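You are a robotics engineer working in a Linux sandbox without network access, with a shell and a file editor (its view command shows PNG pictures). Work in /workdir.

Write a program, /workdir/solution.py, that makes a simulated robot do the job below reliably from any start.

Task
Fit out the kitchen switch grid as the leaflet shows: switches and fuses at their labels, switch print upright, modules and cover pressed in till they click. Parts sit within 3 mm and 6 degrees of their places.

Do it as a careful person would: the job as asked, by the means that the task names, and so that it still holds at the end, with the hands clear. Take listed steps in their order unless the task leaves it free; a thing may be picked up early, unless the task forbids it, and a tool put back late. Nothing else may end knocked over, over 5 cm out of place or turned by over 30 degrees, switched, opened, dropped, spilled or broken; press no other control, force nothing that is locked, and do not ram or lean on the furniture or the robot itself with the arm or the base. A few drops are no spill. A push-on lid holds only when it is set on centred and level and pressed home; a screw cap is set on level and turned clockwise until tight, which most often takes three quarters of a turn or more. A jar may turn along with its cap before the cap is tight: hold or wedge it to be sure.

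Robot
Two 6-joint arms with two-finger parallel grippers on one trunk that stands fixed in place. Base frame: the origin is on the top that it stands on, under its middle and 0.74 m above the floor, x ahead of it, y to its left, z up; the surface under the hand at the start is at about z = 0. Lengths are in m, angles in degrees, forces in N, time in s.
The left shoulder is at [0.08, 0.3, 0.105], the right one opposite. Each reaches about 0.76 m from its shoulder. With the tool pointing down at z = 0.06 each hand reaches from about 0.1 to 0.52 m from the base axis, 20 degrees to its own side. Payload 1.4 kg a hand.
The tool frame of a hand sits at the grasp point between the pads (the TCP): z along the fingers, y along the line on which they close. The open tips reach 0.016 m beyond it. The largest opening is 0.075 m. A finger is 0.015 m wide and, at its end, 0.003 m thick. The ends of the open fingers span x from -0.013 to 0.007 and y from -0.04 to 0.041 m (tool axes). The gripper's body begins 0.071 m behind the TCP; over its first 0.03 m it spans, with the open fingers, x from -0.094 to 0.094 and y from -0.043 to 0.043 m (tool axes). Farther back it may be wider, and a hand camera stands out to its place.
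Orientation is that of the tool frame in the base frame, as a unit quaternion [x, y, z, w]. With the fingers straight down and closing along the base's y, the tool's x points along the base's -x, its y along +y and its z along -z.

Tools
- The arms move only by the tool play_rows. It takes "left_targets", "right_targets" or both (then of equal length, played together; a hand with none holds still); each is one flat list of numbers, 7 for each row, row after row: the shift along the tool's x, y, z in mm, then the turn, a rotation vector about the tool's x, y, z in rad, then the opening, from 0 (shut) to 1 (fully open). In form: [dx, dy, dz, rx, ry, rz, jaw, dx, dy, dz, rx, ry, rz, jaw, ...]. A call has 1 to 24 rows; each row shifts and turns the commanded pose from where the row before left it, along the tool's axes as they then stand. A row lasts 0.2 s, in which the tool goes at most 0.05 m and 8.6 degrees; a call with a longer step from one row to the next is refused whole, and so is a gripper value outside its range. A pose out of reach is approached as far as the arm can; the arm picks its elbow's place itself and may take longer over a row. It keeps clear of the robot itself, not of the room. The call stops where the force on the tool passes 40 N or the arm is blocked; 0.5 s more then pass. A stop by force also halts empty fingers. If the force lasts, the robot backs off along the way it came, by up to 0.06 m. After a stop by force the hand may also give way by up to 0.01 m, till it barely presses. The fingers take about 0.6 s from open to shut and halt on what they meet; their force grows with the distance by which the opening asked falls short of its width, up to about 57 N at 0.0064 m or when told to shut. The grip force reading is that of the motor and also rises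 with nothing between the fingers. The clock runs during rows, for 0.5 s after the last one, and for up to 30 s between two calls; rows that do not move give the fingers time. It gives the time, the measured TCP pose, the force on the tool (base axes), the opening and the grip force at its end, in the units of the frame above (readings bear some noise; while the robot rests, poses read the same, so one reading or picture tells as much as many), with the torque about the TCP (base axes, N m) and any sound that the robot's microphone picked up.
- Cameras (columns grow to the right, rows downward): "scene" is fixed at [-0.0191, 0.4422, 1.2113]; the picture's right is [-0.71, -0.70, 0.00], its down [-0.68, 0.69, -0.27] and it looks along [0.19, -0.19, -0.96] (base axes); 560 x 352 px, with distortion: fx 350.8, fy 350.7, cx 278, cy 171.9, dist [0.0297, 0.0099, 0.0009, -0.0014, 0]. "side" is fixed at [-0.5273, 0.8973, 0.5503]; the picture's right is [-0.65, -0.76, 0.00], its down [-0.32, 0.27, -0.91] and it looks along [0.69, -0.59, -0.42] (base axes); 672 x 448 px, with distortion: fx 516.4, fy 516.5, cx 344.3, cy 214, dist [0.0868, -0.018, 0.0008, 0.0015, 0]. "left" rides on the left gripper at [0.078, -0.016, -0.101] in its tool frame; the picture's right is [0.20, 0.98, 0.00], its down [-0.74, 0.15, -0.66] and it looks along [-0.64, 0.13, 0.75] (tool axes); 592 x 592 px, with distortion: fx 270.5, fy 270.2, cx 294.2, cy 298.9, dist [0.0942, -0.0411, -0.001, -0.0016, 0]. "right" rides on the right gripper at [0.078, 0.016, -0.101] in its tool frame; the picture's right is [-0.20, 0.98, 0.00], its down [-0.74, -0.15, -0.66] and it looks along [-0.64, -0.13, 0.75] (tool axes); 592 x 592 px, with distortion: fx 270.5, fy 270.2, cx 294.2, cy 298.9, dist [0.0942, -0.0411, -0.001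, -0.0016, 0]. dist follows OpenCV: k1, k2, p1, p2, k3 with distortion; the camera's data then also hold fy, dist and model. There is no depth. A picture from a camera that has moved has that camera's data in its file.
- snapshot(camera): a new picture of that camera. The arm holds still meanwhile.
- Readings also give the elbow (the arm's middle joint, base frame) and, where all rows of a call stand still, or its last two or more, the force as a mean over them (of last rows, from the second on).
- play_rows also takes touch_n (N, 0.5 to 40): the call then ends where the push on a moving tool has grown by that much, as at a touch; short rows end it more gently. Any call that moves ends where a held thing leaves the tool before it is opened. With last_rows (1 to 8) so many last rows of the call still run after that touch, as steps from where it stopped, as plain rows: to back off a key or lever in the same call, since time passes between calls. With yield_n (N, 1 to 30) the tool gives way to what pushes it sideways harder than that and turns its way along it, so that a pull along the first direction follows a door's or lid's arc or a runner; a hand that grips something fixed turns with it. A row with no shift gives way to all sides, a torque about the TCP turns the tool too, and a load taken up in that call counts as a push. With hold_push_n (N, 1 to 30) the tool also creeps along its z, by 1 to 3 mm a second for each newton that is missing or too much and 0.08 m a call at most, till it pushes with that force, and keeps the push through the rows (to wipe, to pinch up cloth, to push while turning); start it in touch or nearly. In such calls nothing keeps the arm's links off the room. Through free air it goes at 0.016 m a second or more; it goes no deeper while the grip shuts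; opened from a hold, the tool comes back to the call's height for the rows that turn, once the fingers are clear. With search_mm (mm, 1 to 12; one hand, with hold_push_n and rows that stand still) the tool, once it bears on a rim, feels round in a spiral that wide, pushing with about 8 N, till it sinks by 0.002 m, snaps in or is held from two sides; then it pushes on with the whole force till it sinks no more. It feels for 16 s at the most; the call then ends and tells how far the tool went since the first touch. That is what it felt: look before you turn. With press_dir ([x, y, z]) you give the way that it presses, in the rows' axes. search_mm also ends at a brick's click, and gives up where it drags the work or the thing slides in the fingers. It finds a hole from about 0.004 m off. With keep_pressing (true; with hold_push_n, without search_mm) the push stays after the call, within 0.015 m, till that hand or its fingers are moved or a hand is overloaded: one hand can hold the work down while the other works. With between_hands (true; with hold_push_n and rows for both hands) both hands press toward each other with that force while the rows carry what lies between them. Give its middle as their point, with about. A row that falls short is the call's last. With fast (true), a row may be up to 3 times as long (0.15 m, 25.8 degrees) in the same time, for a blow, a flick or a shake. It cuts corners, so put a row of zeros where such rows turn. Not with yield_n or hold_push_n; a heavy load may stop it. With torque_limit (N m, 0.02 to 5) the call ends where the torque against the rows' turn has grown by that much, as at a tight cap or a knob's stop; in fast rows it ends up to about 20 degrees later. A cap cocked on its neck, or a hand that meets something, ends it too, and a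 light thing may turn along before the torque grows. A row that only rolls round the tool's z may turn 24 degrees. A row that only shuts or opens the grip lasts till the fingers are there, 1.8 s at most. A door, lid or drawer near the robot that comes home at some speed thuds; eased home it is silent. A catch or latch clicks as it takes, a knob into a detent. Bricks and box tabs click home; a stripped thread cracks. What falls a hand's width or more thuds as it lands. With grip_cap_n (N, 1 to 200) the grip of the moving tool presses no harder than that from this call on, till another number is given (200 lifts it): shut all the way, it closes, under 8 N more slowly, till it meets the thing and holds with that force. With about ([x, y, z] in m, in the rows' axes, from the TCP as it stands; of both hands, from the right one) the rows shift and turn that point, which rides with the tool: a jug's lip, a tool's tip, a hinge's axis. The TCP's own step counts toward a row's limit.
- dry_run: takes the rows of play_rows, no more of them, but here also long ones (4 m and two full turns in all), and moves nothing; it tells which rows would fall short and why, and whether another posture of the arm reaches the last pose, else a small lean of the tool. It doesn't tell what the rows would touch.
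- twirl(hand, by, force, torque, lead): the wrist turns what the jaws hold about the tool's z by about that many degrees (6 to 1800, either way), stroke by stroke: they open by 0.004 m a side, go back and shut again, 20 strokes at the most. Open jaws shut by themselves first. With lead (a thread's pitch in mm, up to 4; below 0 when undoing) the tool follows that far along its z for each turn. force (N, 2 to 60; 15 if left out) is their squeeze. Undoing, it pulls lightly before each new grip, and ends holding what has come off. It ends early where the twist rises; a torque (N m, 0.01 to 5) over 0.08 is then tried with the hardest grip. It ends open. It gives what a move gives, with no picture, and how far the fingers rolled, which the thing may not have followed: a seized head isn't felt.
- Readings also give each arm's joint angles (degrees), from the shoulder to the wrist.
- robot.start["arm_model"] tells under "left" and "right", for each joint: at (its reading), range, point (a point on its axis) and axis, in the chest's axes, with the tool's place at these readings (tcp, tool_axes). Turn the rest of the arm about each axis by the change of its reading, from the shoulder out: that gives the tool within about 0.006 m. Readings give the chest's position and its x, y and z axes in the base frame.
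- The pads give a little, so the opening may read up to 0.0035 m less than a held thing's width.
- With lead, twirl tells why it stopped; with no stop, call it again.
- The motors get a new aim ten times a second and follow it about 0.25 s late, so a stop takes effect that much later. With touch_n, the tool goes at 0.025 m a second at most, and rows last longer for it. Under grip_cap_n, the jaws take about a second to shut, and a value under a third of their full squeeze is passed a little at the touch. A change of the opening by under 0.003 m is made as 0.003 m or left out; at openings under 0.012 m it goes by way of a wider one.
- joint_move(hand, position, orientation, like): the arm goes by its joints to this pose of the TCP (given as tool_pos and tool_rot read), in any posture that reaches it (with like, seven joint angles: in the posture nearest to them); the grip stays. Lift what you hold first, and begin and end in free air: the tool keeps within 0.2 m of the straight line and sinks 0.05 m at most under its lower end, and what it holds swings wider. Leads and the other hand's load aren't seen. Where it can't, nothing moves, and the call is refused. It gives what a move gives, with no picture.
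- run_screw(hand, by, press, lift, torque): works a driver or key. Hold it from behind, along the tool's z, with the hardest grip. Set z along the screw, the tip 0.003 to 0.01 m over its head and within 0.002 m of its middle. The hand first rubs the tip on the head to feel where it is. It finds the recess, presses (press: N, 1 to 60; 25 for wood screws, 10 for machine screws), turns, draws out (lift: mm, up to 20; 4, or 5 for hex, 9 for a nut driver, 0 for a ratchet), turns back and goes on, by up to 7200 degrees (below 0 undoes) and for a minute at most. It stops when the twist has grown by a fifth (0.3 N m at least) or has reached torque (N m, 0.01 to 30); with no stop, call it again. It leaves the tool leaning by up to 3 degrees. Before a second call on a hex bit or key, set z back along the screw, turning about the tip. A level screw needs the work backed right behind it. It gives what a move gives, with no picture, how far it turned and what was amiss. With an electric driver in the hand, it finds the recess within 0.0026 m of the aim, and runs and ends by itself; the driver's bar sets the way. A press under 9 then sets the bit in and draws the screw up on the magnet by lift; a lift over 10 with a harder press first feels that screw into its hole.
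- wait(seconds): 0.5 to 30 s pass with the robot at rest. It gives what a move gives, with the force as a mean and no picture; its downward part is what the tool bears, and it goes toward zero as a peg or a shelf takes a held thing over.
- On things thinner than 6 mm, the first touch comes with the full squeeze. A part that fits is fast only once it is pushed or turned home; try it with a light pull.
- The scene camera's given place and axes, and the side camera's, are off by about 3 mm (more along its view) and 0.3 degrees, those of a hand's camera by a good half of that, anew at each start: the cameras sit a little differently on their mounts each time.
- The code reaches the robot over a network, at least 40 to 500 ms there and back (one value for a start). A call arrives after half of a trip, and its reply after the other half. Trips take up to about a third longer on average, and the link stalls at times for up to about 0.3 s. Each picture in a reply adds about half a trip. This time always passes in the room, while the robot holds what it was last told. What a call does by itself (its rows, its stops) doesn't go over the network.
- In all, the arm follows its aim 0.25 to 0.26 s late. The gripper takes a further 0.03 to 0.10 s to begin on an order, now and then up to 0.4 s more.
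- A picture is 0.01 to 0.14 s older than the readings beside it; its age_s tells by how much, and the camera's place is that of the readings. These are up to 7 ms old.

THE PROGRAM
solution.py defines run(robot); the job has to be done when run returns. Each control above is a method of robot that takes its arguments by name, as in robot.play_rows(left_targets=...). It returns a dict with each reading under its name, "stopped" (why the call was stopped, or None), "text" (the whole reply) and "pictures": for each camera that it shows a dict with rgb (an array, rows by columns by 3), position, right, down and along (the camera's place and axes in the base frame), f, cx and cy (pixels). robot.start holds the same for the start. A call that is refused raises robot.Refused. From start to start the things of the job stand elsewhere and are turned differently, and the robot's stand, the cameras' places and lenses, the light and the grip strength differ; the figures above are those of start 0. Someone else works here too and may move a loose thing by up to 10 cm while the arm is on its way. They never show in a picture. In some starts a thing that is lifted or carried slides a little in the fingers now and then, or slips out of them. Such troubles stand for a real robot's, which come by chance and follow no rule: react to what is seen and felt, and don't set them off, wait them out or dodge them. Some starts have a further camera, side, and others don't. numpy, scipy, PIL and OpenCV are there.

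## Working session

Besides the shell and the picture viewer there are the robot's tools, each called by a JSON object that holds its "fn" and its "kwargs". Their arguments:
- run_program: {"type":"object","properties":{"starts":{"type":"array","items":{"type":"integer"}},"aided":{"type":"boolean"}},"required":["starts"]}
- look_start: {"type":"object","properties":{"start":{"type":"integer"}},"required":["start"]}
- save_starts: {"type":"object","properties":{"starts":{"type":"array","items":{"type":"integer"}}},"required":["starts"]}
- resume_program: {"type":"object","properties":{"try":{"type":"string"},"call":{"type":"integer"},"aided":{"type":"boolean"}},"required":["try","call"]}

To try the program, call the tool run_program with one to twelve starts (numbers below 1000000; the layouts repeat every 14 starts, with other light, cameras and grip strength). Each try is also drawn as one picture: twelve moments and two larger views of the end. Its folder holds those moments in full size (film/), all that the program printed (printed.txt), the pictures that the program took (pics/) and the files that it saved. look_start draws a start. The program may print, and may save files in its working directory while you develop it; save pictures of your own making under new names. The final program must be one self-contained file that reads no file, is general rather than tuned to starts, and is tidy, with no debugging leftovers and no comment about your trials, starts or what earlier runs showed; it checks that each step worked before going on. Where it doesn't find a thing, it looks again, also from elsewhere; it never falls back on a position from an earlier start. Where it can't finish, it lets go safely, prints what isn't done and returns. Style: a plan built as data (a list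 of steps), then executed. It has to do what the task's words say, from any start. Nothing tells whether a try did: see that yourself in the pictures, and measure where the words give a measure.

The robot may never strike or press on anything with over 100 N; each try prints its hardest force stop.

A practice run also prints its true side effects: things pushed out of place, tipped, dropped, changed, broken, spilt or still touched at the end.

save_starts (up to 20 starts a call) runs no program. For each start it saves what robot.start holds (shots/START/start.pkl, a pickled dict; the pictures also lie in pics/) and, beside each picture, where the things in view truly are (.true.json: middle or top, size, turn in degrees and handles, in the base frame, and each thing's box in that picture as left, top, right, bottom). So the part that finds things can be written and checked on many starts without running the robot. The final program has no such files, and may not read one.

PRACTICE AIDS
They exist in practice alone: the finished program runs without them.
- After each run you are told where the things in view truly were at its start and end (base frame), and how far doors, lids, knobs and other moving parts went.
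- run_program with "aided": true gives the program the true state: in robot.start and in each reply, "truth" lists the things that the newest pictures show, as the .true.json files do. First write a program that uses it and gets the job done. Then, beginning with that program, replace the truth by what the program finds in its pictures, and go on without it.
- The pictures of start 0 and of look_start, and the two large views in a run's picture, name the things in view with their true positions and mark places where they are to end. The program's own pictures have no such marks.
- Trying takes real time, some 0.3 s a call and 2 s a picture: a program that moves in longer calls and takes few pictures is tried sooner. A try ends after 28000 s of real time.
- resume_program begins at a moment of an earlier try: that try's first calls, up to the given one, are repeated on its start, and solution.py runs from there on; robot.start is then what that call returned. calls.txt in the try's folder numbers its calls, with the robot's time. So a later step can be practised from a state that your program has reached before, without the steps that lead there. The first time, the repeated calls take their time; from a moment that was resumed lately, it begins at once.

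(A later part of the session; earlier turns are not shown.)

```bash
cd /workdir && cat parts/60*.py
```

```text
# ---------------------------------------------------------------- knowing where things are

UNMODELLED = spread(0.5, 0.5, 0.5, 0.2, 0.2, 0.2)    # of the tool's pose, beyond the joints' errors
ARM_DOUBT = np.r_[np.array([1, 1, 1, 2.2, 2.2, 2.2, 0, 0.12, 0.2, 0.4, 0.4, 0]) * DEG,
                  np.diag(spread(8, 8, 4, 0.6, 0.6, 0)) ** 0.5, np.diag(spread(1.2, 1.2, 1.5, 0.25, 0.25, 0.25)) ** 0.5]
FIRST_DOUBT = np.diag(np.r_[ARM_DOUBT, ARM_DOUBT, 0.008, 0.008, 0.001, 0, 0, 3 * DEG] ** 2)
GOOD_FIT = 0.3
CRUISE = 0.085                                       # what a travelling hand and its load stay above
GRID_PAINT = [
    ("black", np.array([((k - 2.5) * PITCH + dx, side * y, 0) for k in range(6) for dx in (-5, 5)
                        for side in (-1, 1) for y in (24, 34, 44)]) * MM),
    ("light", np.array([(side * x, y, 0) for side in (-1, 1) for x in (82, 96) for y in range(-60, 61, 15)]
                      + [(x, side * 62, 0) for side in (-1, 1) for x in range(-75, 76, 15)]) * MM),
    ("wood", np.array([(side * 112, y, -30) for side in (-1, 1) for y in range(-60, 61, 15)]
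                      + [(x, side * 82, -30) for side in (-1, 1) for x in range(-75, 76, 15)]) * MM),
]


def paint_match(view, W):
    """How well the least well matched of the empty grid's colours shows, with the grid at W."""
    shares = []
    for colour, points in GRID_PAINT:
        seen = move(inv(view.T) @ W, points)
        seen = seen[view.sees(seen) & ~hidden(points, move(inv(W), view.T[:3, 3]), GRID.shape.solids, -0.5 * MM)]
        shares.append(view.likeness(sample(view.image, view.pixels(seen)), colour).sum() / (len(seen) + 8) if len(seen) else 0)
    return min(shares)


def gap(points, a, b):
    """Distances of the points from the line between a and b."""
    along = np.clip((points - a) @ (b - a) / ((b - a) @ (b - a)), 0, 1)
    return np.linalg.norm(points - a - np.outer(along, b - a), axis=1)


class Bench:
    """The arms, the grid with what is fitted in it, and one filter for the arms' errors and the grid's pose."""

    def __init__(self, robot):
        self.robot = robot
        self.arms = [Arm(robot, hand) for hand in ("left", "right")]
        self.cov = FIRST_DOUBT.copy()
        self.grid, self.assembly, self.main = None, GRID.shape, None

    def other(self, arm):
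        return self.arms[1 - self.arms.index(arm)]

    def scene(self, picture=None):
        """A view of the fixed camera, with the robot's own parts as blockers."""
        view = View(picture or self.robot.snapshot(camera="scene")["pictures"]["scene"])
        rods = [(np.zeros(3), np.array([0, 0, 0.05]), 0.05), (np.zeros(3), np.array([0, 0, 0.9]), 0.025)]
        for arm in self.arms:
            rods += arm.links.rods(arm.q) + [(*move(arm.tool(), [(-0.03, y, -0.07), (0.03, 0, -0.08)]), 0.05)
                                             for y in (-0.03, 0.03)]
            rods.append((arm.links.base + (-0.01, -0.08, 0), arm.links.base + (-0.01, 0.08, 0), 0.045))
        view.blockers = [rod(*r) @ view.T for r in rods]
        return view

    def measure(self, arm, view, shape, W=None, doubt=0, good=GOOD_FIT, **search):
        """Fits a shape that is expected at W (None: the grid) and learns from it. Gives the pose as this
        arm sees it from here, or None."""
        own = slice(24 * self.arms.index(arm), 24 * self.arms.index(arm) + 24)
        H = np.zeros((6, len(self.cov)))
        if W is None:
            W, H[:, -6:] = self.grid, np.eye(6)
        H[:, own] = -adjoint(inv(W)) @ arm.error_terms(view.q)
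        view.T = arm.tool(view.q) @ arm.camera
        expected = inv(view.T) @ W
        cov = H @ self.cov @ H.T + doubt + carried(UNMODELLED, inv(W) @ arm.tool(view.q))
        fit = view.track(shape, expected, cov, **search)
        if fit.score < good:
            return None
        gain = self.cov @ H.T @ np.linalg.inv(cov)
        change = gain @ untwist(inv(expected) @ fit.T)
        self.cov -= gain @ (cov - np.linalg.inv(fit.info + np.linalg.inv(cov))) @ gain.T
        self.cov[own, own] += np.diag((0.01 * ARM_DOUBT) ** 2)
        for each, errors in zip(self.arms, change[:-6].reshape(2, 24)):
            each.errors = each.errors + errors
        self.grid = self.grid @ twist(change[-6:])
        view.T = arm.tool(view.q) @ arm.camera
        return view.T @ fit.T

    def clearance(self, arm, q):
        """Roughly how far the gripper stays from the rest of the robot, with the other arm parked."""
        balls, radii = move(arm.tool(q), GRIPPER_BALLS[:, :3]), GRIPPER_BALLS[:, 3]
        other, foot = self.other(arm), arm.links.base
        (_, shoulder, _), (_, elbow, _) = arm.links.rods(q)[:2]
        rods = [(foot + (0, 0, 0.05), shoulder, 0.032), (shoulder, elbow, 0.015), (np.zeros(3), np.array([0, 0, 0.9]), 0.064)]
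        rods += [(each.links.base + (-0.01, -0.072, 0.013), each.links.base + (-0.01, 0.072, 0.013), 0.042) for each in self.arms]
        rods += other.links.rods(other.parked)[:3]
        return min((gap(balls, a, b) - radii - r).min() for a, b, r in rods)

    def allows(self, arm, q, spare=3 * DEG, clearance=-0.015):
        """Whether the arm can take these readings with its gripper clear of the bench, the grid and the robot."""
        if q is None or (q < arm.links.low + spare).any() or (q > arm.links.high - spare).any():
            return False
        if any(np.abs(q - barred).max() < 3 * DEG for barred in arm.barred):
            return False
        body = move(arm.tool(q), GRIPPER_BODY)
        return body[:, 2].min() > 0.013 and self.room(body, 0.022) > 0.005 and self.clearance(arm, q) > clearance

    def room(self, points, heads):
        """How far the points stay from the grid, were it fitted with parts that stand so high."""
        points = move(inv(self.grid), points)
        points[:, :2] = np.abs(points[:, :2])
        return min(np.linalg.norm(np.maximum(points - box, 0), axis=1).min() for box in ((0.1, 0.07, 0), (0.08, 0.055, heads)))

    def raised(self, arm, q):
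        """Readings near q at which the hand and its load are at travelling height."""
        high = np.r_[q[0], arm.links.inverse(shift(*arm.links.base + (0.34, 0, 0.15)) @ turn(y=-8 * DEG) @ DOWN)[1:4],
                     q[4] / 2, q[5]]
        for candidate in np.linspace(q, high, 15):
            x, _, z = move(arm.tool(candidate), np.vstack([arm.outline, GRIPPER_BODY])).T
            if z.min() > CRUISE - MM and (x - z / 2).max() < BENCH[1, 0] - 0.02:    # the leaflet leans at the back
                break
        return candidate

    def lifted(self, arm, q):
        """Readings on the way straight up from q, to travelling height or as far as the arm can."""
        T, path = arm.tool(q), [q]
        rise = CRUISE - move(T, arm.outline)[:, 2].min()
        for z in np.linspace(0, rise, int(rise / 0.015) + 2)[1:] if rise > 0 else ():
            q = arm.solve(shift(z=z) @ T)
            if not self.allows(arm, q, DEG):
                break
            path.append(q)
        return path

    def route(self, arm, goal):
        """Up, over all that lies on the bench, round the robot's column and down to the given readings."""
        if self.other(arm).busy:
            self.park(self.other(arm))
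        up, down = self.lifted(arm, arm.goal), self.lifted(arm, goal)[::-1]
        start, end = up[-1], down[0]
        ways = []
        for corner in ((start + end) / 2, np.r_[end[0], start[1:]], np.r_[start[0], end[1:]]):
            way = [self.raised(arm, q) for a, b in ((start, corner), (corner, end))
                   for q in np.linspace(a, b, int(np.abs(b - a).max() / (6 * DEG)) + 2)[1:]]
            ways.append((min(0.01, *(self.clearance(arm, q) for q in way)), way))
            if ways[-1][0] == 0.01:
                break
        return up[1:] + max(ways, key=lambda option: option[0])[1] + down

    def travel(self, arm, goal):
        if goal is None:
            raise Trouble("the way leads out of reach")
        path, arm.busy = self.route(arm, goal), True
        arm.follow(path + [goal])
        if arm.adrift:
            arm.anchor()
        arm.take_stock()

    def park(self, arm):
        arm.busy, other = False, self.other(arm)
        busy, other.busy = other.busy, False
        self.travel(arm, arm.parked)
        arm.busy, other.busy = False, busy

    def viewpoint(self, arm, place, spin=0):
        """Readings at which the hand's camera has the place in view, with the hand spun by so many degrees."""
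        x, y = place[:2] - arm.links.base[:2]
        reach, bearing = np.hypot(x, y), np.arctan2(y, x)
        near = move(shift(*place), ring(0.03, 0.03, 0) + [(0, 0, 0)])
        blockers, best = draw_fingers(WIDEST).solids, (np.inf, None)
        options = itertools.product(np.arange(-0.09, 0.4, 0.03), (0, 0.04, -0.04, 0.08, -0.08), (0, 12, 24, 36))
        for cost, back, aside, lean in sorted((20 * abs(b) + 30 * abs(a) + l / 20, b, a, l) for b, a, l in options):
            T = (shift(*arm.links.base) @ turn(z=bearing) @ shift(reach - back, aside, 0.125) @ turn(y=-lean * DEG)
                 @ turn(z=spin * DEG) @ DOWN)
            if cost < best[0] and T[0, 3] < 0.46 and self.allows(arm, arm.solve(T), clearance=0.015):
                seen = move(inv(T @ arm.camera), near)
                blind = hidden(move(inv(T), near), arm.camera[:3, 3], blockers, 0)
                blind |= (np.abs(seen[:, :2]) > seen[:, 2:]).any(1)
                best = min(best, (cost + 3 * blind.sum(), arm.solve(T)), key=lambda option: option[0])
        return best

    def look(self, arm, place, spin=0):
        goal = self.viewpoint(arm, place, spin)[1]
        if goal is None:
            return None
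        arm.jaw = 1.0
        self.travel(arm, goal)
        return arm.snap()

    def grid_hints(self, view):
        """Poses that the grid may have in this view, the likeliest first."""
        thing = Thing("grid", GRID, "plain")
        poses = [match(view, thing, place, [shift(z=GRID_TOP * MM)], 1, 24)[0].W for _, place in spots(view, thing)[:6]]
        T = inv(view.T)
        poses = [view.T @ view.search(GRID.shape, T @ W, spread(8, 8, 0.1, 0.1, 0.1, 5), GRID_PAINT, (1.5, 1, 1, 1))
                 for W in poses]
        return sorted(poses, key=lambda W: -paint_match(view, W))

    def calibrate(self, arm):
        """Looks at the grid from several sides, which tells the joints' errors; the fingers tell the camera's seat."""
        if arm.calibrated:
            return
        seats, seen = [], 0
        for spin, aside in ((0, 0), (0, 0.06), (50, 0), (95, -0.02), (-50, 0), (-95, 0.02)):
            view = self.look(arm, move(self.grid, (aside, 0.02, 0)), spin)
            if view is None:
                continue
            fingers = draw_fingers(arm.opening)
            fingers.solids, view.blockers = [], []
            fit = view.track(fingers, inv(arm.camera_as_read), spread(3, 2, 3, 0.1, 0.1, 0.1), blurs=(4, 3, 2, 1.5, 1, 1))
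            if fit.score > 0.4:
                seats.append(untwist(fit.T @ arm.camera_as_read))
            view.blockers = draw_fingers(arm.opening).placed(fit.T)
            if seats:
                arm.camera = arm.camera_as_read @ inv(twist(np.median(seats, 0)))
            wide = dict(paint=GRID_PAINT, blurs=(8, 6, 4, 3, 2, 1.5, 1, 1), tries=800) if seen < 3 else {}
            seen += self.measure(arm, view, self.assembly, **wide) is not None
        if seen < 2 or not seats:
            raise Trouble("the grid does not show clearly")
        arm.calibrated = True

    def find_grid(self):
        """Tries the places at which the fixed camera seems to show the grid, till a hand's camera confirms one."""
        for W in self.grid_hints(self.scene(None if self.main else self.robot.start["pictures"]["scene"]))[:2]:
            self.grid, self.cov = W if np.sin(yaw_of(W)) < 0 else W @ FLIP, FIRST_DOUBT.copy()
            self.main = min(self.arms, key=lambda arm: np.linalg.norm(arm.links.base - W[:3, 3]))
            self.main.errors = np.zeros(24)
            with suppress(Trouble):
                return self.calibrate(self.main)
        for arm in self.arms if self.main else ():
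            self.park(arm)
        raise Trouble("the grid is not to be seen")
```

```bash
cd /workdir && cat parts/70*.py
```

```text
# ---------------------------------------------------------------- handling the things

Take = namedtuple("Take", "cost arm grip")
GRASPED = spread(1.5, 0.5, 1.5, 0.6, 0.4, 0.6)  # of a thing just taken, about the fingertips
SLID = spread(4, 0.5, 4, 0.7, 3, 0.7)           # and of one that has moved between them, for each turn tried
AT_TIPS = shift(z=TIP)
APPROACH = 0.032
GAPE = 0.009                                    # by which the open jaws are wider than the thing
FINGER_CORNERS = np.vstack(draw_fingers(MM).corners[:4])
FINGER_SLOPES = np.array([(-6.4 - 0.83 * back, side * y, 15.3 - back) for back in (20, 30, 42, 56, 73)
                          for side in (-1, 1) for y in (1, 8)]) * MM


def eased(form, goal, grip):
    """Where to let go of a thing that is to rest at the goal: tipped so that the tool need lean less."""
    back = -(goal @ grip.pose)[:3, 2]
    lean = np.arccos(np.clip(back[2], -1, 1))
    tip = np.clip(lean - 32 * DEG, 0, (30 if abs(goal[2, 0]) > 0.7 else form.sway) * DEG)
    W = about(goal[:3, 3], twist(untwist(swing(back, UP)) * tip / max(lean, DEG))) @ goal
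    return shift(z=-form.shape.lowest(W)) @ W


class Load:
    """A thing in a hand. held is its pose in the tool's frame, stop where to set it down unless it may go onward."""

    def __init__(self, thing, arm, held, origin, stop):
        self.thing, self.shape, self.arm, self.held = thing, thing.form.shape, arm, held
        self.origin, self.stop, self.onward = origin, stop, stop is None
        self.width, self.setbacks = arm.opening, 0
        self.view = self.mask = None

    def where(self):
        return self.arm.tool() @ self.held

    def grip(self):
        return Grip(inv(self.held), self.width, 0, 0)

    def lost(self):
        return self.arm.opening < self.width / 2

    def gauge(self, doubt, turns=(0,)):
        """Measures how it sits in the hand, trying it turned so far between the fingers, and keeps the picture."""
        arm, view = self.arm, self.arm.snap()
        starts = [inv(arm.camera) @ about((0, 0, TIP), turn(y=angle * DEG)) @ self.held for angle in turns]
        fit = max((view.track(self.shape, T, doubt) for T in starts), key=lambda fit: fit.evidence)
        log('gauge', round(fit.score, 2), untwist(inv(AT_TIPS) @ arm.camera @ fit.T @ inv(self.held) @ AT_TIPS) / U, arm.opening)
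        self.held, self.view = arm.camera @ fit.T, view
        self.mask = view.outline(self.shape, fit.T, 1) > view.outline(draw_fingers(arm.opening), inv(arm.camera), 3)
        arm.outline = np.vstack([FINGERTIPS, move(self.held, self.shape.hull)])

    def gauge_anew(self):
        self.gauge(carried(SLID, inv(self.held) @ AT_TIPS), range(-36, 37, 6))

    def check(self):
        """Makes sure that it still sits as it did. Gives the view, with the load as a blocker."""
        if self.lost():
            raise Trouble(f"the {self.thing.name} has slipped out")
        view = self.arm.snap()
        drift = view.drift(self.view, self.mask)
        log('drift', drift)
        if drift > 1.3:
            raise Trouble(f"the {self.thing.name} has slid in the fingers")
        view.blockers += self.shape.placed(inv(self.arm.camera) @ self.held)
        return view


class Handler(Finder):
    """Gets things into a hand, upright and within reach of their seats in the grid."""

    def __init__(self, robot):
        super().__init__(robot)
        self.load = None
        self.fumbles = []   # poses of the tool in which taking something up or setting it down has failed

    def strain(self, arm, thing, W, grip):
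        """How awkward it is for the arm to come down on the thing at W with this grip."""
        T, shape = W @ grip.pose, thing.form.shape
        if T[2, 2] > -0.6 or abs(T[2, 1]) > 0.5:
            return NEVER
        fingers, slopes = (move(T, points + np.sign(points) * (0, grip.width / 2 + 0.005, 0))
                           for points in (FINGER_CORNERS, FINGER_SLOPES))
        q = arm.solve(T)
        if (not self.allows(arm, q) or not self.allows(arm, arm.solve(shift(z=0.045) @ T))
                or self.room(fingers, 0) < 1.5 * MM or fingers[:, 2].min() < -1.5 * MM):
            return NEVER
        slopes = slopes[np.linalg.norm((slopes - move(W, shape.middle))[:, :2], axis=1) > shape.radius + 0.005]
        reach = distance_across(T[:3, 3], arm.links.base)
        fumbled = sum(np.less(apart(T, other), (0.015, 12 * DEG)).all() for other in self.fumbles)
        body = move(T, GRIPPER_BODY)
        return (8 * (1 + T[2, 2]) + 10 * max(reach - 0.35, 0) + 10 * max(abs(q[5]) - 105 * DEG, 0)
                + 150 * max(0.02 - self.clearance(arm, q), 0) + 12 * (body[:, 2].min() < 0.027) + 3 * fumbled
                + 1.5 * self.crowding(np.vstack([body, slopes])))

    def feasible(self, take, W):
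        """Asks the robot about a grip that brings the gripper near its body."""
        arm, T = take.arm, W @ take.grip.pose
        if self.clearance(arm, arm.solve(T)) > 0.03:
            return True
        arm.jaw = (take.grip.width + GAPE) / WIDEST
        stops = [arm.solve(shift(x, y, z) @ T) for z in (APPROACH, -0.003) for x, y, _ in ring(0.004, 0.004, 0)]
        return all(q is not None for q in stops) and arm.accepts(self.route(arm, stops[0]), stops)

    def takes(self, thing, W, grips):
        """The ways to take up the thing at W, the best first."""
        takes = [Take(self.strain(arm, thing, W, grip) + 0.5 * (not arm.busy) + 2 * (not arm.calibrated)
                      + (3 if stands(W) else 8) * (grip.askew > 0) + grip.askew / 20, arm, grip)
                 for arm in self.arms for grip in grips]
        return sorted((take for take in takes if take.cost < NEVER), key=lambda take: take.cost)

    def direct(self, thing, W, seats):
        """The ways to take the thing at W straight to one of its seats, the best first."""
        takes = self.takes(thing, W, [grip for grip in thing.form.grips if grip.cost < NEVER and stands(W)])
        takes = [Take(cost + grip.cost + 2 * min(self.strain(arm, thing, self.grid @ seat, grip) for seat in seats), arm, grip)
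                 for cost, arm, grip in takes]
        return sorted((take for take in takes if take.cost < 12), key=lambda take: take.cost)

    def onward_cost(self, thing, W, seats):
        """Of taking the thing at W to a seat or, if it lies, of standing it up on the spot."""
        if stands(W):
            return min([NEVER] + [take.cost for take in self.direct(thing, W, seats)])
        upright = about(W[:3, 3], swing(W[:3, 2], UP)) @ W
        return 10 + min([30] + [cost + self.strain(arm, thing, eased(thing.form, upright, grip), grip)
                                for cost, arm, grip in self.takes(thing, W, thing.form.grips)])

    def free_places(self, arm, seat, size):
        """Places on the bench that are not known to be taken, those handiest for this arm and for the seat first."""
        places = lattice(np.arange(0.16, 0.53 - size, 0.02), np.arange(-0.7, 0.7, 0.02))
        strain = {each: np.abs(np.linalg.norm(places - each.links.base, axis=1) - 0.28) for each in self.arms}
        fitters = [each for each in self.arms
                   if each is self.main or distance_across((self.grid @ seat)[:3, 3], each.links.base) < 0.41]
        costs = (strain[arm] + 2 * np.min([strain[each] for each in fitters], 0)
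                 + 0.1 * np.linalg.norm(places - self.grid[:3, 3], axis=1))
        chosen = []
        for place in places[np.argsort(costs)]:
            if (self.on_bench(place) and (np.abs(move(inv(self.grid), place)[:2]) > np.add((0.125, 0.095), size)).any()
                    and all(distance_across(place, other) > 0.07 for other in chosen) and self.bare(place, size) is not False):
                chosen.append(place)
                yield place

    def best_stopover(self, thing, W, takes, seats, size):
        """The take and the pose in which to set the thing down that cost least, with the way onward."""
        form, options = thing.form, []
        others = [] if stands(W) else [*form.tumbles[:4], pose(squared(form, W)[:3, :3])]
        rests = [resting(form.shape, R) for R in [np.eye(4), *others]]
        for place in itertools.islice(self.free_places(takes[0].arm, seats[0], size), 6):
            unseen = 0 if self.bare(place, size) else NEVER if self.load else 0.5
            for yaw, rest in itertools.product(np.arange(8) * np.pi / 4, rests):
                goal = shift(*place) @ turn(z=yaw) @ rest
                options.append(min(((unseen + take.cost + self.strain(take.arm, thing, eased(form, goal, take.grip), take.grip),
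                                     take, goal) for take in takes), key=lambda option: option[0]))
        best = NEVER, None, None
        for cost, take, goal in sorted(options, key=lambda option: option[0]):
            if cost + 10 * (not stands(goal)) < best[0]:
                best = min(best, (cost + self.onward_cost(thing, goal, seats), take, goal), key=lambda option: option[0])
        log('relay', best[0], best[1] and (best[1].arm.hand, best[1].grip.lean, best[1].grip.width, best[2][:3, 3], best[2][:3, 2]))
        return best[1:]

    def stopover(self, thing, W, takes, seats):
        """With which of these takes to move the thing at W, and where to let go, so that it can go on to its seat."""
        size = max(0.04, 0.9 * thing.form.shape.radius)
        for _ in range(5 if takes else 0):
            take, goal = self.best_stopover(thing, W, takes, seats, size)
            if take is None:
                break
            place = move(goal, thing.form.shape.middle)
            if not self.load:
                self.inspect(place)
            if self.bare(place, size) is not False:
                return take, eased(thing.form, goal, take.grip)
        raise Trouble(f"there is no way to bring the {thing.name} within reach")

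    def pick(self, thing, W, take, stop=None):
        """Takes the thing up from where it rests."""
        (_, arm, grip), shape, above = take, thing.form.shape, shift(z=APPROACH)
        perched = tilt(thing.form, W) > 3 * DEG
        self.calibrate(arm)
        arm.jaw = (grip.width + GAPE) / WIDEST
        self.travel(arm, arm.solve(above @ W @ grip.pose))
        for _ in range(3):
            W = self.measure(arm, arm.snap(), shape, W, level(ON_BENCH + perched * spread(0, 0, 1, 3, 3, 0), W), good=0.25)
            if W is None:
                raise Trouble(f"the {thing.name} is no longer where it was")
            distance, angle = apart(arm.tool(), above @ W @ grip.pose)
            log('pick', distance, angle / DEG)
            if distance < 0.008 and angle < 6 * DEG:
                break
            arm.glide(above @ W @ grip.pose)
        arm.glide(shift(z=0.02) @ W @ grip.pose)
        arm.settle(shift(z=0.02) @ W @ grip.pose, (0, 0, TIP), 3 * MM)
        arm.glide(shift(z=0.002) @ W @ grip.pose)
        arm.settle(W @ grip.pose, (0, 0, TIP), 1.2 * MM)
        off = untwist(inv(arm.tool() @ AT_TIPS) @ W @ grip.pose @ AT_TIPS) * (1, 0, 1, 0, 1, 0)
        self.forget(move(W, shape.middle))
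        arm.set_jaws(0)
        arm.take_stock()
        log('opening', arm.opening, arm.force, off / U)
        width = arm.opening + 1.3 * MM
        if not (8 * MM < width if grip.askew else abs(width - grip.width) < 2.8 * MM):
            raise Trouble(f"the jaws did not close on the {thing.name}")
        self.clutter[self.cells(W[:3, 3], shape.radius + 0.02)] = np.nan
        self.load = load = Load(thing, arm, AT_TIPS @ twist(off) @ inv(grip.pose @ AT_TIPS), W, stop)
        turned = carried(level(spread(4, 4, 1, 2, 2, 0.6 * grip.askew), W), shift(*shape.middle)) * (grip.askew > 0)
        load.gauge(carried(GRASPED, inv(load.held) @ AT_TIPS) + turned)
        arm.glide(above @ arm.tool())
        if perched:
            load.gauge_anew()

    def let_go(self, arm, wider=GAPE):
        """Opens the hand and lifts it clear; where the robot will not go straight up, it finds its own way."""
        self.load, arm.outline, arm.adrift, opening = None, FINGERTIPS, True, arm.opening + wider
        for _ in range(2):
            with suppress(Trouble):
                arm.set_jaws(opening)
                arm.take_stock()
                return arm.glide(shift(z=APPROACH) @ arm.tool())
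        arm.goal = self.raised(arm, arm.parked)
        arm.anchor()
        arm.take_stock()

    def push(self, arm, first, last):
        """Ramps a downward force on the fingertips up or down."""
        forces = np.linspace(first, last, int(abs(last - first) / (1.5 if last > first else 8)) + 2)[1:]
        tips = move(arm.tool(), (0, 0, TIP))
        arm.follow([arm.goal] * len(forces), [arm.links.torques(arm.goal, tips, -force * UP) for force in forces])

    def set_down(self, goal):
        load, arm = self.load, self.load.arm
        home = goal @ inv(load.held)
        self.fumbles.append(home)
        self.travel(arm, arm.solve(shift(z=0.015) @ home))
        load.check()
        arm.settle(shift(z=0.005) @ home, load.held[:3, 3], 3 * MM)
        arm.follow(arm.line(shift(z=-0.003) @ home, 0.002))
        self.push(arm, 0, 2)
        log('set down', untwist(inv(goal) @ load.where()) / U, arm.force)
        arm.follow([arm.q] * 2)
        self.fumbles.pop()
        self.leads[load.thing.name] = [move(goal, load.shape.middle)]
        self.let_go(arm)

    def take_up(self, thing, seats):
        """Finds the thing and picks it up: for one of its seats if that can be done, else for a stopover."""
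        W = self.find(thing)
        take, stop = next((take for take in self.direct(thing, W, seats) if self.feasible(take, W)), None), None
        log(thing.name, W[:3, 3], yaw_of(W) / DEG, take and (take.arm.hand, take.cost, take.grip.lean), W[:3, 2])
        if take is None:
            grips = [*thing.form.grips, *(loose_grips(thing.form, W) if thing.form.tumbles else ())]
            takes = (take for take in self.takes(thing, W, grips)[:40] if self.feasible(take, W))
            take, stop = self.stopover(thing, W, list(itertools.islice(takes, 8 if stands(W) else 24)), seats)
        self.fumbles.append(W @ take.grip.pose)
        self.pick(thing, W, take, stop)
        self.fumbles.pop()
        self.leads[thing.name].clear()

    def fetch(self, thing, seats):
        """Gets the thing into a hand that can take it to one of its seats, and gives that seat."""
        for _ in range(6):
            if self.load is None:
                self.take_up(thing, seats)
            load = self.load
            strain, k = min((self.strain(load.arm, thing, self.grid @ seat, load.grip()), k) for k, seat in enumerate(seats))
            if load.onward and strain < NEVER:
                return seats[k]
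            if load.stop is None and thing.form is CARRIER:
                load.stop = self.stopover(thing, load.origin, [Take(0, load.arm, load.grip())], seats)[1]
            self.set_down(load.origin if load.stop is None else load.stop)
        raise Trouble(f"the {thing.name} does not come within reach")

    def recover(self):
        """After a trouble: measures anew how a load sits, or notes where it was lost, and brings empty hands clear."""
        self.upset, load = True, self.load
        if load:
            load.setbacks += 1
            load.onward &= load.setbacks < 2
            lost_at = load.where()[:3, 3] * (1, 1, 0)
            with suppress(Trouble):
                if not load.lost():
                    self.travel(load.arm, load.arm.solve(shift(z=0.05) @ load.origin @ inv(load.held)))
                    load.gauge_anew()
            if load.lost():
                self.losses[load.thing.name] = [lost_at, load.origin[:3, 3]]
                self.load = load = None
        for arm in self.arms:
            if arm.busy and self.main and not (load and load.arm is arm):
                self.let_go(arm)
```

```bash
cd /workdir && cat parts/80*.py && cat parts/65*.py
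```

```text
# ---------------------------------------------------------------- the job

HOVER = 0.026                                   # of a plate over the grid, with the fingers just clear of the carriers
HOPS = [(0, 0), (1.1, 0), (-1.1, 0), (0, 0.9), (0, -0.9)]   # mm off a slot, try after try
FIRM, LIGHT = 55, 12                            # the most force, in N, for what clicks home and for what does not
TRIES = 8

Step = namedtuple("Step", "words action arguments", defaults=((),))
Laid = namedtuple("Laid", "arm q clicks")       # the hand that let go of a thing, its readings then, and the clicks before


class Job(Handler):
    def __init__(self, robot):
        super().__init__(robot)
        self.laid, self.done = None, []

    def press(self, arm, most):
        """Presses harder and harder until something clicks, and eases off."""
        force, clicks = 0, arm.clicks
        with suppress(Trouble):
            while arm.clicks == clicks and force < most:
                step = 10 if not force else 5 if arm.force[2] < 30 else 2.5
                self.push(arm, force, force + step)
                force += step
                log('    press', force, arm.tool()[:3, 3] / MM, arm.force, arm.clicks - clicks)
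            self.push(arm, force, 0)

    def align(self, seat, height, within):
        """Brings the load so high over its seat, by sight. Gives the seat's pose as the arm sees it."""
        load, arm = self.load, self.load.arm
        for _ in range(6):
            grid = self.measure(arm, load.check(), self.assembly)
            if grid is None:
                raise Trouble("the grid does not show clearly")
            miss = untwist(inv(shift(z=height) @ grid @ seat) @ load.where())
            log('miss', miss / U)
            if np.abs(miss[:2]).max() < within and abs(miss[2]) < 3 * MM and np.abs(miss[3:]).max() < DEG:
                break
            goal = shift(z=height) @ grid @ seat @ inv(load.held)
            if miss[2] > 0.008:
                arm.glide(shift(z=0.003) @ goal)
            arm.settle(goal, load.held[:3, 3], 0.7 * within)
        return grid @ seat

    def lower(self, W, height):
        """Lowers the load to so high over its seat at W. Gives the height that it has got to."""
        load, arm = self.load, self.load.arm
        arm.follow(arm.line(shift(z=height) @ W @ inv(load.held), 0.0025))
        log('   ', untwist(inv(W) @ load.where()) / U, arm.force, arm.clicks)
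        return (inv(W) @ load.where())[2, 3]

    def insert(self, seat):
        """Pushes the load into its slot: a module till it clicks, a carrier till it is down."""
        load, arm, depth = self.load, self.load.arm, BODY * MM
        snaps = load.thing.form is not CARRIER
        self.travel(arm, arm.solve(shift(z=depth + 0.02) @ self.grid @ seat @ inv(load.held)))
        for x, y in HOPS:
            W, clicks = self.align(seat @ shift(x * MM, y * MM), depth + 0.003, 0.6 * MM), arm.clicks
            with suppress(Trouble):
                if self.lower(W, 0.009) < 0.014:
                    self.lower(W, 0)
                    if arm.clicks == clicks:
                        self.press(arm, FIRM if snaps else 10)
            log('   ', untwist(inv(W) @ load.where()) / U, arm.force, arm.clicks - clicks)
            if load.lost() or (arm.clicks > clicks if snaps else (inv(W) @ load.where())[2, 3] < 0.004):
                return self.release(GAPE, clicks)
            arm.glide(shift(z=depth + 0.005) @ W @ inv(load.held))
        raise Trouble(f"the {load.thing.name} does not go in")

    def release(self, wider, clicks):
        arm = self.load.arm
        self.laid = Laid(arm, arm.q, clicks)
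        self.let_go(arm, wider)

    def seat_offset(self, thing, seat, doubt):
        """Looks at what was laid in the grid. Gives its seat's pose as the arm sees it, and how far off that it lies."""
        arm, shape = self.laid.arm, thing.form.shape
        for spin in (None, 0, 45, -45):
            view = arm.snap() if spin is None else self.look(arm, (self.grid @ seat)[:3, 3], spin)
            if view is None:
                continue
            fingers = view.blockers
            view.blockers = fingers + shape.placed(inv(view.T) @ self.grid @ seat)
            grid = self.measure(arm, view, self.assembly, good=0.25)
            if grid is not None:
                view.blockers = fingers + self.assembly.placed(inv(view.T) @ grid @ shift(z=-MM))
                T = inv(view.T) @ grid @ seat
                fit = view.track(shape, T @ shift(z=0.002), doubt)
                log('lies', round(fit.score, 2), untwist(inv(T) @ fit.T) / U)
                if fit.score > GOOD_FIT and (inv(T) @ fit.T)[2, 3] > -0.005:
                    return grid @ seat, inv(T) @ fit.T
        self.laid = None
        raise Trouble(f"the {thing.name} does not show in its place")

    def press_on(self, point, most, drag=None):
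        """Presses on a point of what was laid in the grid with the shut fingers, after dragging it along."""
        arm = self.laid.arm
        home = pose(arm.tool(self.laid.q)[:3, :3], point) @ inv(AT_TIPS)
        arm.set_jaws(0)
        self.travel(arm, arm.solve(shift(z=0.025) @ home))
        arm.settle(shift(z=0.02) @ home, (0, 0, TIP), 1.5 * MM)
        arm.follow(arm.line(home, 0.004))
        log('touch', untwist(inv(home) @ arm.tool()) / U, arm.force, drag)
        for reach in () if drag is None else (1.5, 3):
            arm.follow(arm.line(shift(*drag[:2] * reach, -0.004) @ home, 0.001))
        self.press(arm, most)
        arm.glide(shift(z=0.045) @ home)

    def clicked(self):
        return self.laid.arm.clicks > self.laid.clicks

    def fitted(self, thing, seat, weight=1.0):
        self.laid, self.assembly = None, self.assembly.plus(thing.form.shape, seat, weight)

    def fit_part(self, thing, seats):
        """A module is home when it has clicked, a carrier when it is seen to be down."""
        form = thing.form
        if not self.laid:
            self.insert(self.fetch(thing, seats))
        for slack in (0.003, 0.006, 0.006):
            if self.clicked():
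                return self.fitted(thing, seats[0])
            W, off = self.seat_offset(thing, seats[0], spread(0.4, 0.4, 4, 1, 1, 0.7))
            if form is CARRIER and off[2, 3] < slack:
                return self.fitted(thing, seats[0])
            self.press_on(move(W, (0, 0, form.shape.top + off[2, 3])), LIGHT if form is CARRIER else FIRM)
        raise Trouble(f"the {thing.name} does not go home")

    def fit_plate(self, thing, seat):
        """Lets a plate sink over the modules from as low as the fingers can hold it, nudges it on if it hangs, and
        presses it: the frame till it lies flat, the cover till it clicks."""
        form, pressed = thing.form, False
        if not self.laid:
            hover = self.fetch(thing, either_way(shift(z=HOVER)))
            arm = self.load.arm
            self.travel(arm, arm.solve(shift(z=0.015) @ self.grid @ hover @ inv(self.load.held)))
            self.align(hover, 0, 0.5 * MM)
            self.release(0.006, arm.clicks)
        for x in (0, 0, 0.04, -0.04, 0, 0.07, -0.07, 0):
            W, off = self.seat_offset(thing, seat, spread(2, 2, 5, 4, 3, 1))
            point = (x, 0, form.shape.top)
            hangs = move(off, form.face)[:, 2].max() > point[2] + 0.005
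            if self.clicked() if form is COVER else pressed and not hangs:
                return self.fitted(thing, seat, 0.3)
            if hangs:
                self.press_on(move(W @ off, point), LIGHT, move(W, point) - move(W @ off, point))
            else:
                self.press_on(move(W @ off, point), FIRM if form is COVER else LIGHT)
            pressed = not hangs
        raise Trouble(f"the {thing.name} does not go home")

    def work_off(self, stage):
        """Does the steps of one stage, and tells whether all are done. A step that runs into trouble is taken up
        again: at once while its part is in a hand or in the grid, else after the others."""
        queue, tries = [step for step in stage if step.words not in self.done], Counter()
        while queue and tries[queue[0].words] < TRIES:
            step = queue[0]
            tries[step.words] += 1
            log.step(self, step)
            try:
                step.action(self, *step.arguments)
                self.done.append(queue.pop(0).words)
            except Exception as trouble:
                log('TROUBLE', trouble if isinstance(trouble, Trouble) else __import__('traceback').format_exc())
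                print(f"Could not yet {step.words}: {trouble}")
                self.recover()
                if not (self.load or self.laid):
                    queue.append(queue.pop(0))
        return not queue

    def finish(self):
        """Puts back what is still held, and parks the arms."""
        if self.load:
            with suppress(Trouble):
                self.set_down(self.load.origin)
        if self.load:
            self.let_go(self.load.arm)
        for arm in self.arms:
            if arm.busy and self.main:
                with suppress(Trouble):
                    self.park(arm)


# ---------------------------------------------------------------- the plan, stage by stage as in the leaflet

SWITCHES = [("oven", "red"), ("hob", "black"), ("hood", "grey"),
            ("microwave", "yellow"), ("fridge", "green"), ("washer", "blue")]
FUSES = [("13 A", "brown"), ("3 A", "red"), ("3 A", "red"), ("13 A", "brown"), ("5 A", "black"), ("13 A", "brown")]


def slot(column, row, height):
    return shift((column - 2.5) * PITCH * MM, row * ROW * MM, height * MM)


def either_way(seat):
    return [seat, seat @ FLIP]


def switch_step(column):
    name, colour = SWITCHES[column]
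    thing = Thing(f"{name} switch", SWITCH, colour)
    return Step(f"fit the {thing.name}", Job.fit_part, (thing, [slot(column, 1, -BODY)]))


def module_step(column):
    thing = Thing("fuse module", HOLDER, "white")
    return Step(f"fit the {SWITCHES[column][0]}'s {thing.name}", Job.fit_part, (thing, either_way(slot(column, -1, -BODY))))


def fuse_step(column):
    rating, colour = FUSES[column]
    thing = Thing(f"{rating} fuse carrier", CARRIER, colour, rating)
    return Step(f"fit the {SWITCHES[column][0]}'s {thing.name}", Job.fit_part,
                (thing, either_way(slot(column, -1, HEAD - BODY - STEM))))


PLAN = [
    [Step("find the grid", Job.find_grid)],
    [switch_step(column) for column in (0, 1, 2)],
    [switch_step(column) for column in (3, 4, 5)],
    [module_step(column) for column in range(6)],
    [fuse_step(column) for column in (0, 1, 2)],
    [fuse_step(column) for column in (3, 4, 5)],
    [Step("lay the locking frame on", Job.fit_plate, (Thing("locking frame", FRAME, "black"), shift(z=3 * MM)))],
    [Step("press the cover on", Job.fit_plate, (Thing("cover", COVER, "white"), shift(z=7 * MM)))],
]


def run(robot):
    job = Job(robot)
    try:
        for stage in PLAN:
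            if not job.work_off(stage):
                break
    finally:
        job.finish()
    left = [step.words for stage in PLAN for step in stage if step.words not in job.done]
    print("Not done: " + "; ".join(left) if left else "The grid is fitted out.")
# ---------------------------------------------------------------- finding the loose things

ON_BENCH = spread(3, 3, 1.2, 0.15, 0.15, 6)
CELL = 0.004                                    # of the map of the bench
WORKING_AREA = 0.57                             # to either side of the grid
SQUARELY, ASKEW = spread(1.5, 1.5, 1, 0.3, 0.3, 4), spread(3, 3, 2, 12, 12, 6)

Sighting = namedtuple("Sighting", "view W place sure")


def print_contrast(view, T):
    """How strongly a line of print shows on the raised half of the rocker of a switch at T."""
    lines = rocker(np.linspace(-6, 6, 25), (1, 1.5, 5, 6, 7, 8, 11.5, 12))
    light = view.tones_at(move(T, lines))[:, 0].reshape(8, -1)
    ink = light[2:6] - light[[0, 1, 6, 7]].mean(0)
    return abs(ink.mean()) + ink.std()


def as_printed(view, form, T):
    """Of a standing switch's two poses that look alike but for the print, the one that the print tells."""
    if form is SWITCH and stands(view.T @ T):
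        return max((T, T @ FLIP), key=lambda T: print_contrast(view, T))
    return T


def darker_half(tones):
    """The typical tone of a surface, without its print and glints."""
    return np.median(tones[np.argsort(tones[:, 0])[:len(tones) // 2 + 1]], 0)


def shade(view, shape, T):
    """Black, grey or white: how the lit side of the shape at T compares with the wood round it."""
    inside, around = view.outline(shape, T, -1) > 0, view.image[view.outline(shape, T, 14) > view.outline(shape, T, 2)]
    wood = np.r_[view.tones(around)[view.likeness(around, "wood") > 0.3, 0], 0]
    contrast = np.percentile(view.tones(view.image[inside])[:, 0], 80) - np.percentile(wood, 70)
    return "black" if contrast < -0.42 else "grey" if contrast < 0.17 else "white"


def genuine(view, thing, T):
    """Whether what was fitted at T has the thing's own marks: its colour, and a pocket or print on its top."""
    form = thing.form
    face, covered = move(T, form.face), view.outline(form.shape, T, -1) > 0
    seen = view.sees(face)
    if seen.mean() < 0.6 or not covered.any():
        return False
    outline = view.stands_out(form.shape, T, hue(thing))
    if form is CARRIER:
        redness = darker_half(view.tones(view.image[covered]))[1]
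        return thing.colour == ("red" if redness > 0.4 else "brown" if redness > 0.03 else "black")
    if not stands(view.T @ T):
        return outline > 0.55 and (hue(thing) != "plain" or shade(view, form.shape, T) == thing.colour)
    brightness = darker_half(view.tones_at(face[seen]))[0]
    pocket, rim = (np.median(view.tones_at(move(T, points))[:, 0]) for points in (POCKET, HOLDER.face))
    hollow = pocket - rim < -0.55
    if form is SWITCH:
        ink = print_contrast(view, T)
        dark = hue(thing) != "plain" or (ink - brightness > 0.95) == (thing.colour == "black")
        return outline > 0.5 and not hollow and ink > 0.14 and dark
    if form is HOLDER:
        return outline > 0.1 and hollow and brightness > -0.4
    return outline > 0.35 and (brightness < -0.25) == (thing.colour == "black")


def merit(view, thing, fit):
    """How well its edges and its outline alone back that a thing is there: it is sure from 1 on."""
    return (fit.score + 0.3 * view.stands_out(thing.form.shape, fit.T, hue(thing))) / max(0.55, thing.form.sure + 0.25)


def squared(form, W):
    """The pose nearest to W in which the thing can rest on a level surface."""
    swings = [swing(W[:3, :3] @ R[2, :3], UP) for R in [np.eye(4), *form.tumbles]]
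    return about(move(W, form.shape.middle), max(swings, key=np.trace)) @ W


def depth_doubt(T, sigma):
    """The covariance of a pose T in a camera's frame whose distance alone is in doubt."""
    ray = np.r_[inv(T)[:3, 3] / np.linalg.norm(T[:3, 3]), 0, 0, 0] * sigma
    return np.outer(ray, ray)


def on_supports(view, form, W):
    """An upright pose, moved along the line of sight to its top to each of the heights at which the thing may stand."""
    ray = move(W, (0, 0, form.shape.top)) - view.T[:3, 3]
    return [shift(*ray * (height * MM - W[2, 3]) / ray[2]) @ W for height in form.supports]


def fits_from(view, form, guesses, depth=0):
    """The fits from these rough poses, the best first; depth is the doubt about their distance."""
    fits = []
    for W in guesses:
        T = as_printed(view, form, inv(view.T) @ W)
        doubt = level(ON_BENCH + spread(0, 0, 2, 1, 1, 0), view.T @ T) + depth_doubt(T, depth)
        fits.append(view.refine(form.shape, T, T, doubt) if form.tumbles else view.track(form.shape, T, doubt, tries=100))
    return sorted(fits, key=lambda fit: -fit.score)


def any_way_up(view, thing, place):
    """Fits of the thing at a place, however it may have come to lie, the best first."""
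    shape = thing.form.shape
    rests = [shift(z=height * MM) @ resting(shape, R) for height in (0, TRAY) for R in [np.eye(4), *thing.form.tumbles]]
    return fits_from(view, thing.form, [find.W for find in match(view, thing, place, rests, 3) if find.colour > 0.1], 0.008)


def sighting(view, thing, fit, sure):
    """The sighting that a fit makes, if that is the thing."""
    T = as_printed(view, thing.form, fit.T)
    if genuine(view, thing, T):
        W = squared(thing.form, view.T @ T)
        log('  sighted', view.n, thing.name, move(W, thing.form.shape.middle) / MM, round(np.arccos(W[2, 2].clip(-1, 1)) / DEG), fit.score, sure)
        yield Sighting(view, W, move(W, thing.form.shape.middle), sure)


def tilt(form, W):
    """By how much the thing at W is off the nearest of the ways to rest on a level surface."""
    return apart(W, squared(form, W))[1]


def in_both(first, second, form, W, doubt):
    """Follows a pose from one view into another and back. Gives the second fit, with the mean of both scores."""
    shape = form.shape
    close = carried(level(spread(1.5, 1.5, 1, 0.3, 0.3, 1), W), shift(*shape.middle))
    wide = carried(level(doubt, W), shift(*shape.middle)) + depth_doubt(inv(first.T) @ W, 0.012)
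    fit = second.track(shape, inv(second.T) @ W, wide)
    back = first.track(shape, inv(first.T) @ second.T @ fit.T, close, tries=100)
    return fit._replace(score=(fit.score + back.score) / 2)


class Finder(Bench):
    """Keeps the views that the hands have had of the bench, and finds things in them."""

    def __init__(self, robot):
        super().__init__(robot)
        self.views = []
        self.upset = False      # whether things may have fallen over
        self.losses = {}        # where each kind of thing has left a hand
        self.leads = defaultdict(list)    # where it was found or put since one was last taken up
        self.misses = Counter()
        self.xs, self.ys = (c + np.arange(-round(h / CELL), round(h / CELL) + 1) * CELL
                            for c, h in zip(BENCH.mean(0), np.ptp(BENCH, axis=0) / 2))
        self.clutter = np.full((len(self.ys), len(self.xs)), np.nan)

    def look(self, arm, place, spin=0):
        view = super().look(arm, place, spin)
        if view is not None:
            view.arm, view.place, view.spin, view.spent, view.sightings = arm, place, spin, [], {}
            self.survey(view, again=bool(self.views) and self.views[-1].place is place)
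            self.views.append(view)
        return view

    def inspect(self, place, spin=0):
        """A view of the place from the arm that suits it best."""
        arm = min(self.arms, key=lambda arm: self.viewpoint(arm, place)[0] + 2 * (not arm.busy) + 2 * (not arm.calibrated))
        if self.viewpoint(arm, place)[1] is None:
            return None
        self.calibrate(arm)
        return self.look(arm, place, spin) or self.look(arm, place)

    def survey(self, view, again):
        """Notes in the map where this view shows anything but bare wood, and the last too if it is of the same place."""
        flat, seen = view.plan(np.r_[BENCH.mean(0), 0], np.ptp(BENCH, axis=0) / 2, CELL)
        foreign = (view.likeness(flat, "wood") < 0.02) | (np.linalg.norm(edge_field(flat, 1), axis=2) > 0.9)
        seen = cv2.erode(np.uint8(seen & self.cells(view.place, 0.17)), np.ones((5, 5))) > 0
        self.clutter[seen] = np.fmin(foreign[seen], self.clutter[seen] if again else 1)

    def cells(self, place, size):
        """The cells of the map within a square round the place."""
        return np.outer(np.abs(self.ys - place[1]) < size, np.abs(self.xs - place[0]) < size)

    def bare(self, place, size):
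        """Whether only wood has been seen round the place; None while some of it has not been seen."""
        cells = self.cells(place, size)
        if cv2.blur(np.nan_to_num(self.clutter) * cells, (9, 9)).max() > 0.25:
            return False
        return None if np.isnan(self.clutter[cells]).mean() > 0.15 else True

    def crowding(self, points):
        """How many of the points may be in touch with something that stands on the bench."""
        x, y, z = points.T
        taken = self.clutter[np.searchsorted(self.ys[:-1], y), np.searchsorted(self.xs[:-1], x)]
        return np.nan_to_num(taken, nan=0.2) @ np.clip((0.048 - z) / 0.01, 0, 1)

    def on_grid(self, place):
        return (np.abs(move(inv(self.grid), place)[:2]) < (0.1, 0.07)).all()

    def on_bench(self, place):
        """Whether the place is in the working area round the grid, and neither on the grid nor on the robot."""
        feet = any((np.abs(place - arm.links.base - (-0.01, 0, 0))[:2] < (0.042, 0.1)).all() for arm in self.arms)
        return bool(abs(place[1] - self.grid[1, 3]) < WORKING_AREA and np.linalg.norm(place[:2]) > 0.05
                    and not feet and not self.on_grid(place))

    def hints(self, view, thing, near=None):
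        """Places where the thing's colour shows: the clearest first, or those near a point."""
        found = [(score, place) for score, place in spots(view, thing) if self.on_bench(place)]
        if near is None:
            return [place for _, place in found]
        found = [(distance_across(place, near) - 0.1 * score, place) for score, place in found]
        return [place for distance, place in sorted(found, key=lambda spot: spot[0]) if distance < 0.25]

    def upright_guesses(self, view, thing):
        """For each place that may hold such a thing upright, the rough poses that it may have there."""
        form = thing.form
        if thing.rating:
            for P in prints(view, thing.rating, np.r_[view.place[:2], 0.034], 0.25):
                if not self.on_grid(P[:3, 3]):
                    yield on_supports(view, form, P @ shift(z=-form.shape.top))
        else:
            rests = [shift(z=height * MM) for height in form.supports]
            aimed_at = [np.r_[view.place[:2], form.supports[0] * MM + form.shape.top]] * self.on_bench(view.place)
            for place in self.hints(view, thing, view.place)[:10] + aimed_at:
                yield [find.W for find in match(view, thing, place, rests, 3) if find.colour > 0.15]

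    def standing(self, view, thing):
        for guesses in self.upright_guesses(view, thing):
            for fit in fits_from(view, thing.form, guesses)[:1]:
                if fit.score > min(thing.form.sure, 0.36):
                    yield from sighting(view, thing, fit, fit.score > thing.form.sure)

    def fallen(self, view, thing):
        for place in self.hints(view, thing, view.place)[:5]:
            for fit in any_way_up(view, thing, place)[:1]:
                if merit(view, thing, fit) > 0.85:
                    yield from sighting(view, thing, fit, merit(view, thing, fit) > 1)

    def sightings(self, thing):
        """Those of such things that may still be there: upright ones first, and new and central ones."""
        for method, views in ((self.standing, self.views), (self.fallen, self.views[-3:] if self.upset else [])):
            for view in views[::-1]:
                key = thing.name, method.__name__
                if key not in view.sightings:
                    view.T = view.arm.tool(view.q) @ view.arm.camera
                    view.sightings[key] = sorted(method(view, thing), key=lambda each: distance_across(each.place, view.place))
                for each in view.sightings[key]:
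                    if all(distance_across(each.place, place) > 0.02 for place in view.spent):
                        yield each

    def forget(self, place):
        for view in self.views:
            view.spent.append(place)

    def scene_hints(self, thing):
        for arm in self.arms:
            if arm.busy and self.upset:
                self.park(arm)
        yield from self.hints(self.scene(), thing)[:4 + 2 * self.misses[thing.name]]

    def places_to_look(self, thing):
        """Where it was lost, what the fixed camera hints at and the whole bench; doubtful sightings in between."""
        sweep = [np.array([x, self.grid[1, 3] + y, 0.02]) for y in (-0.18, 0.18, -0.36, 0.36, 0, -0.52, 0.52)
                 for x in (0.14, 0.38)]
        sweep.sort(key=lambda place: max([0] + [k for k, view in enumerate(self.views)
                                                if distance_across(view.place, place) < 0.1]))
        places, visited = itertools.chain(self.losses.get(thing.name, ()), self.scene_hints(thing), sweep), []
        while True:
            options = itertools.chain((each.place for each in self.sightings(thing)), places)
            visited.append(next((place for place in options
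                                 if all(distance_across(place, other) > 0.03 for other in visited)), None))
            if visited[-1] is None:
                return
            yield visited[-1]

    def second_look(self, thing, sighted):
        """Checks a sighting from another side, which also tells how high it lies, which way up and whether askew."""
        form, first = thing.form, sighted.view
        poses = on_supports(first, form, sighted.W) if stands(sighted.W) else [sighted.W]
        for fit in any_way_up(first, thing, sighted.place) if self.upset else ():
            W = squared(form, first.T @ as_printed(first, form, fit.T))
            if len(poses) < 6 and all(apart(W, other)[1] > 10 * DEG for other in poses + [poses[0] @ FLIP] * stands(poses[0])):
                poses.append(W)
        for spin in (80, -80, 40, -40):
            view = self.look(first.arm, first.place, first.spin + spin)
            if view is None:
                continue
            fit = max((in_both(first, view, form, W, SQUARELY) for W in poses),
                      key=lambda fit: fit.score + 0.05 * stands(view.T @ fit.T))
            found = squared(form, view.T @ fit.T)
            heights = form.supports if stands(found) else (0, TRAY)
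            drop = min((height * MM - form.shape.lowest(found) for height in heights), key=abs)
            log('  second', view.n, fit.score, form.shape.lowest(found) / MM, untwist(inv(sighted.W) @ found) / U, found[:3, 2])
            found = shift(z=drop * (abs(drop) < 0.004)) @ found
            for W in (found, *poses[:3]) if self.upset else ():
                askew = in_both(first, view, form, W, ASKEW)
                if askew.score > fit.score + 0.07 and tilt(form, view.T @ askew.T) > 4 * DEG:
                    fit, found = askew, view.T @ askew.T
                    log('  askew', askew.score, tilt(form, found) / DEG)
            clear = fit.score > 0.28 if stands(found) else merit(view, thing, fit) > 0.95
            if clear and (genuine(view, thing, fit.T) if self.upset else abs(drop) < 0.004):
                return found
        return None

    def confirm(self, thing, sighted):
        """The pose of a thing that was sighted in the middle of the newest view; None if it does not hold."""
        if self.upset or thing.form is CARRIER:
            return self.second_look(thing, sighted)
        return self.measure(sighted.view.arm, sighted.view, thing.form.shape, sighted.W, ON_BENCH, good=0.2)

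    def find(self, thing):
        """The thing's pose in a new view from close by. Where taking it has failed twice, others are sought first."""
        places, leads = self.places_to_look(thing), self.leads[thing.name]
        spin = (0, 40, -40, 80, -80)[self.misses[thing.name] % 5]
        refuted = [leads.pop()] if len(leads) > 1 and distance_across(*leads[-2:]) < 0.02 else []
        fresh = self.inspect(leads[-1], spin) if leads and not refuted else None
        for _ in range(45):
            best = next((each for each in self.sightings(thing)
                         if each.sure and all(distance_across(each.place, place) > 0.02 for place in refuted)), None)
            if best is None:
                place = next(places, None)
                if place is None:
                    break
                fresh = self.inspect(place, spin)
            elif best.view is fresh and distance_across(best.place, fresh.place) < 0.04:
                W = self.confirm(thing, best)
                if W is not None:
                    leads.append(move(W, thing.form.shape.middle))
                    return W
                refuted.append(best.place)
            else:
                self.forget(best.place)
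                fresh = self.inspect(best.place, spin)
        self.misses[thing.name] += 1
        raise Trouble(f"the {thing.name} is not to be seen")
```

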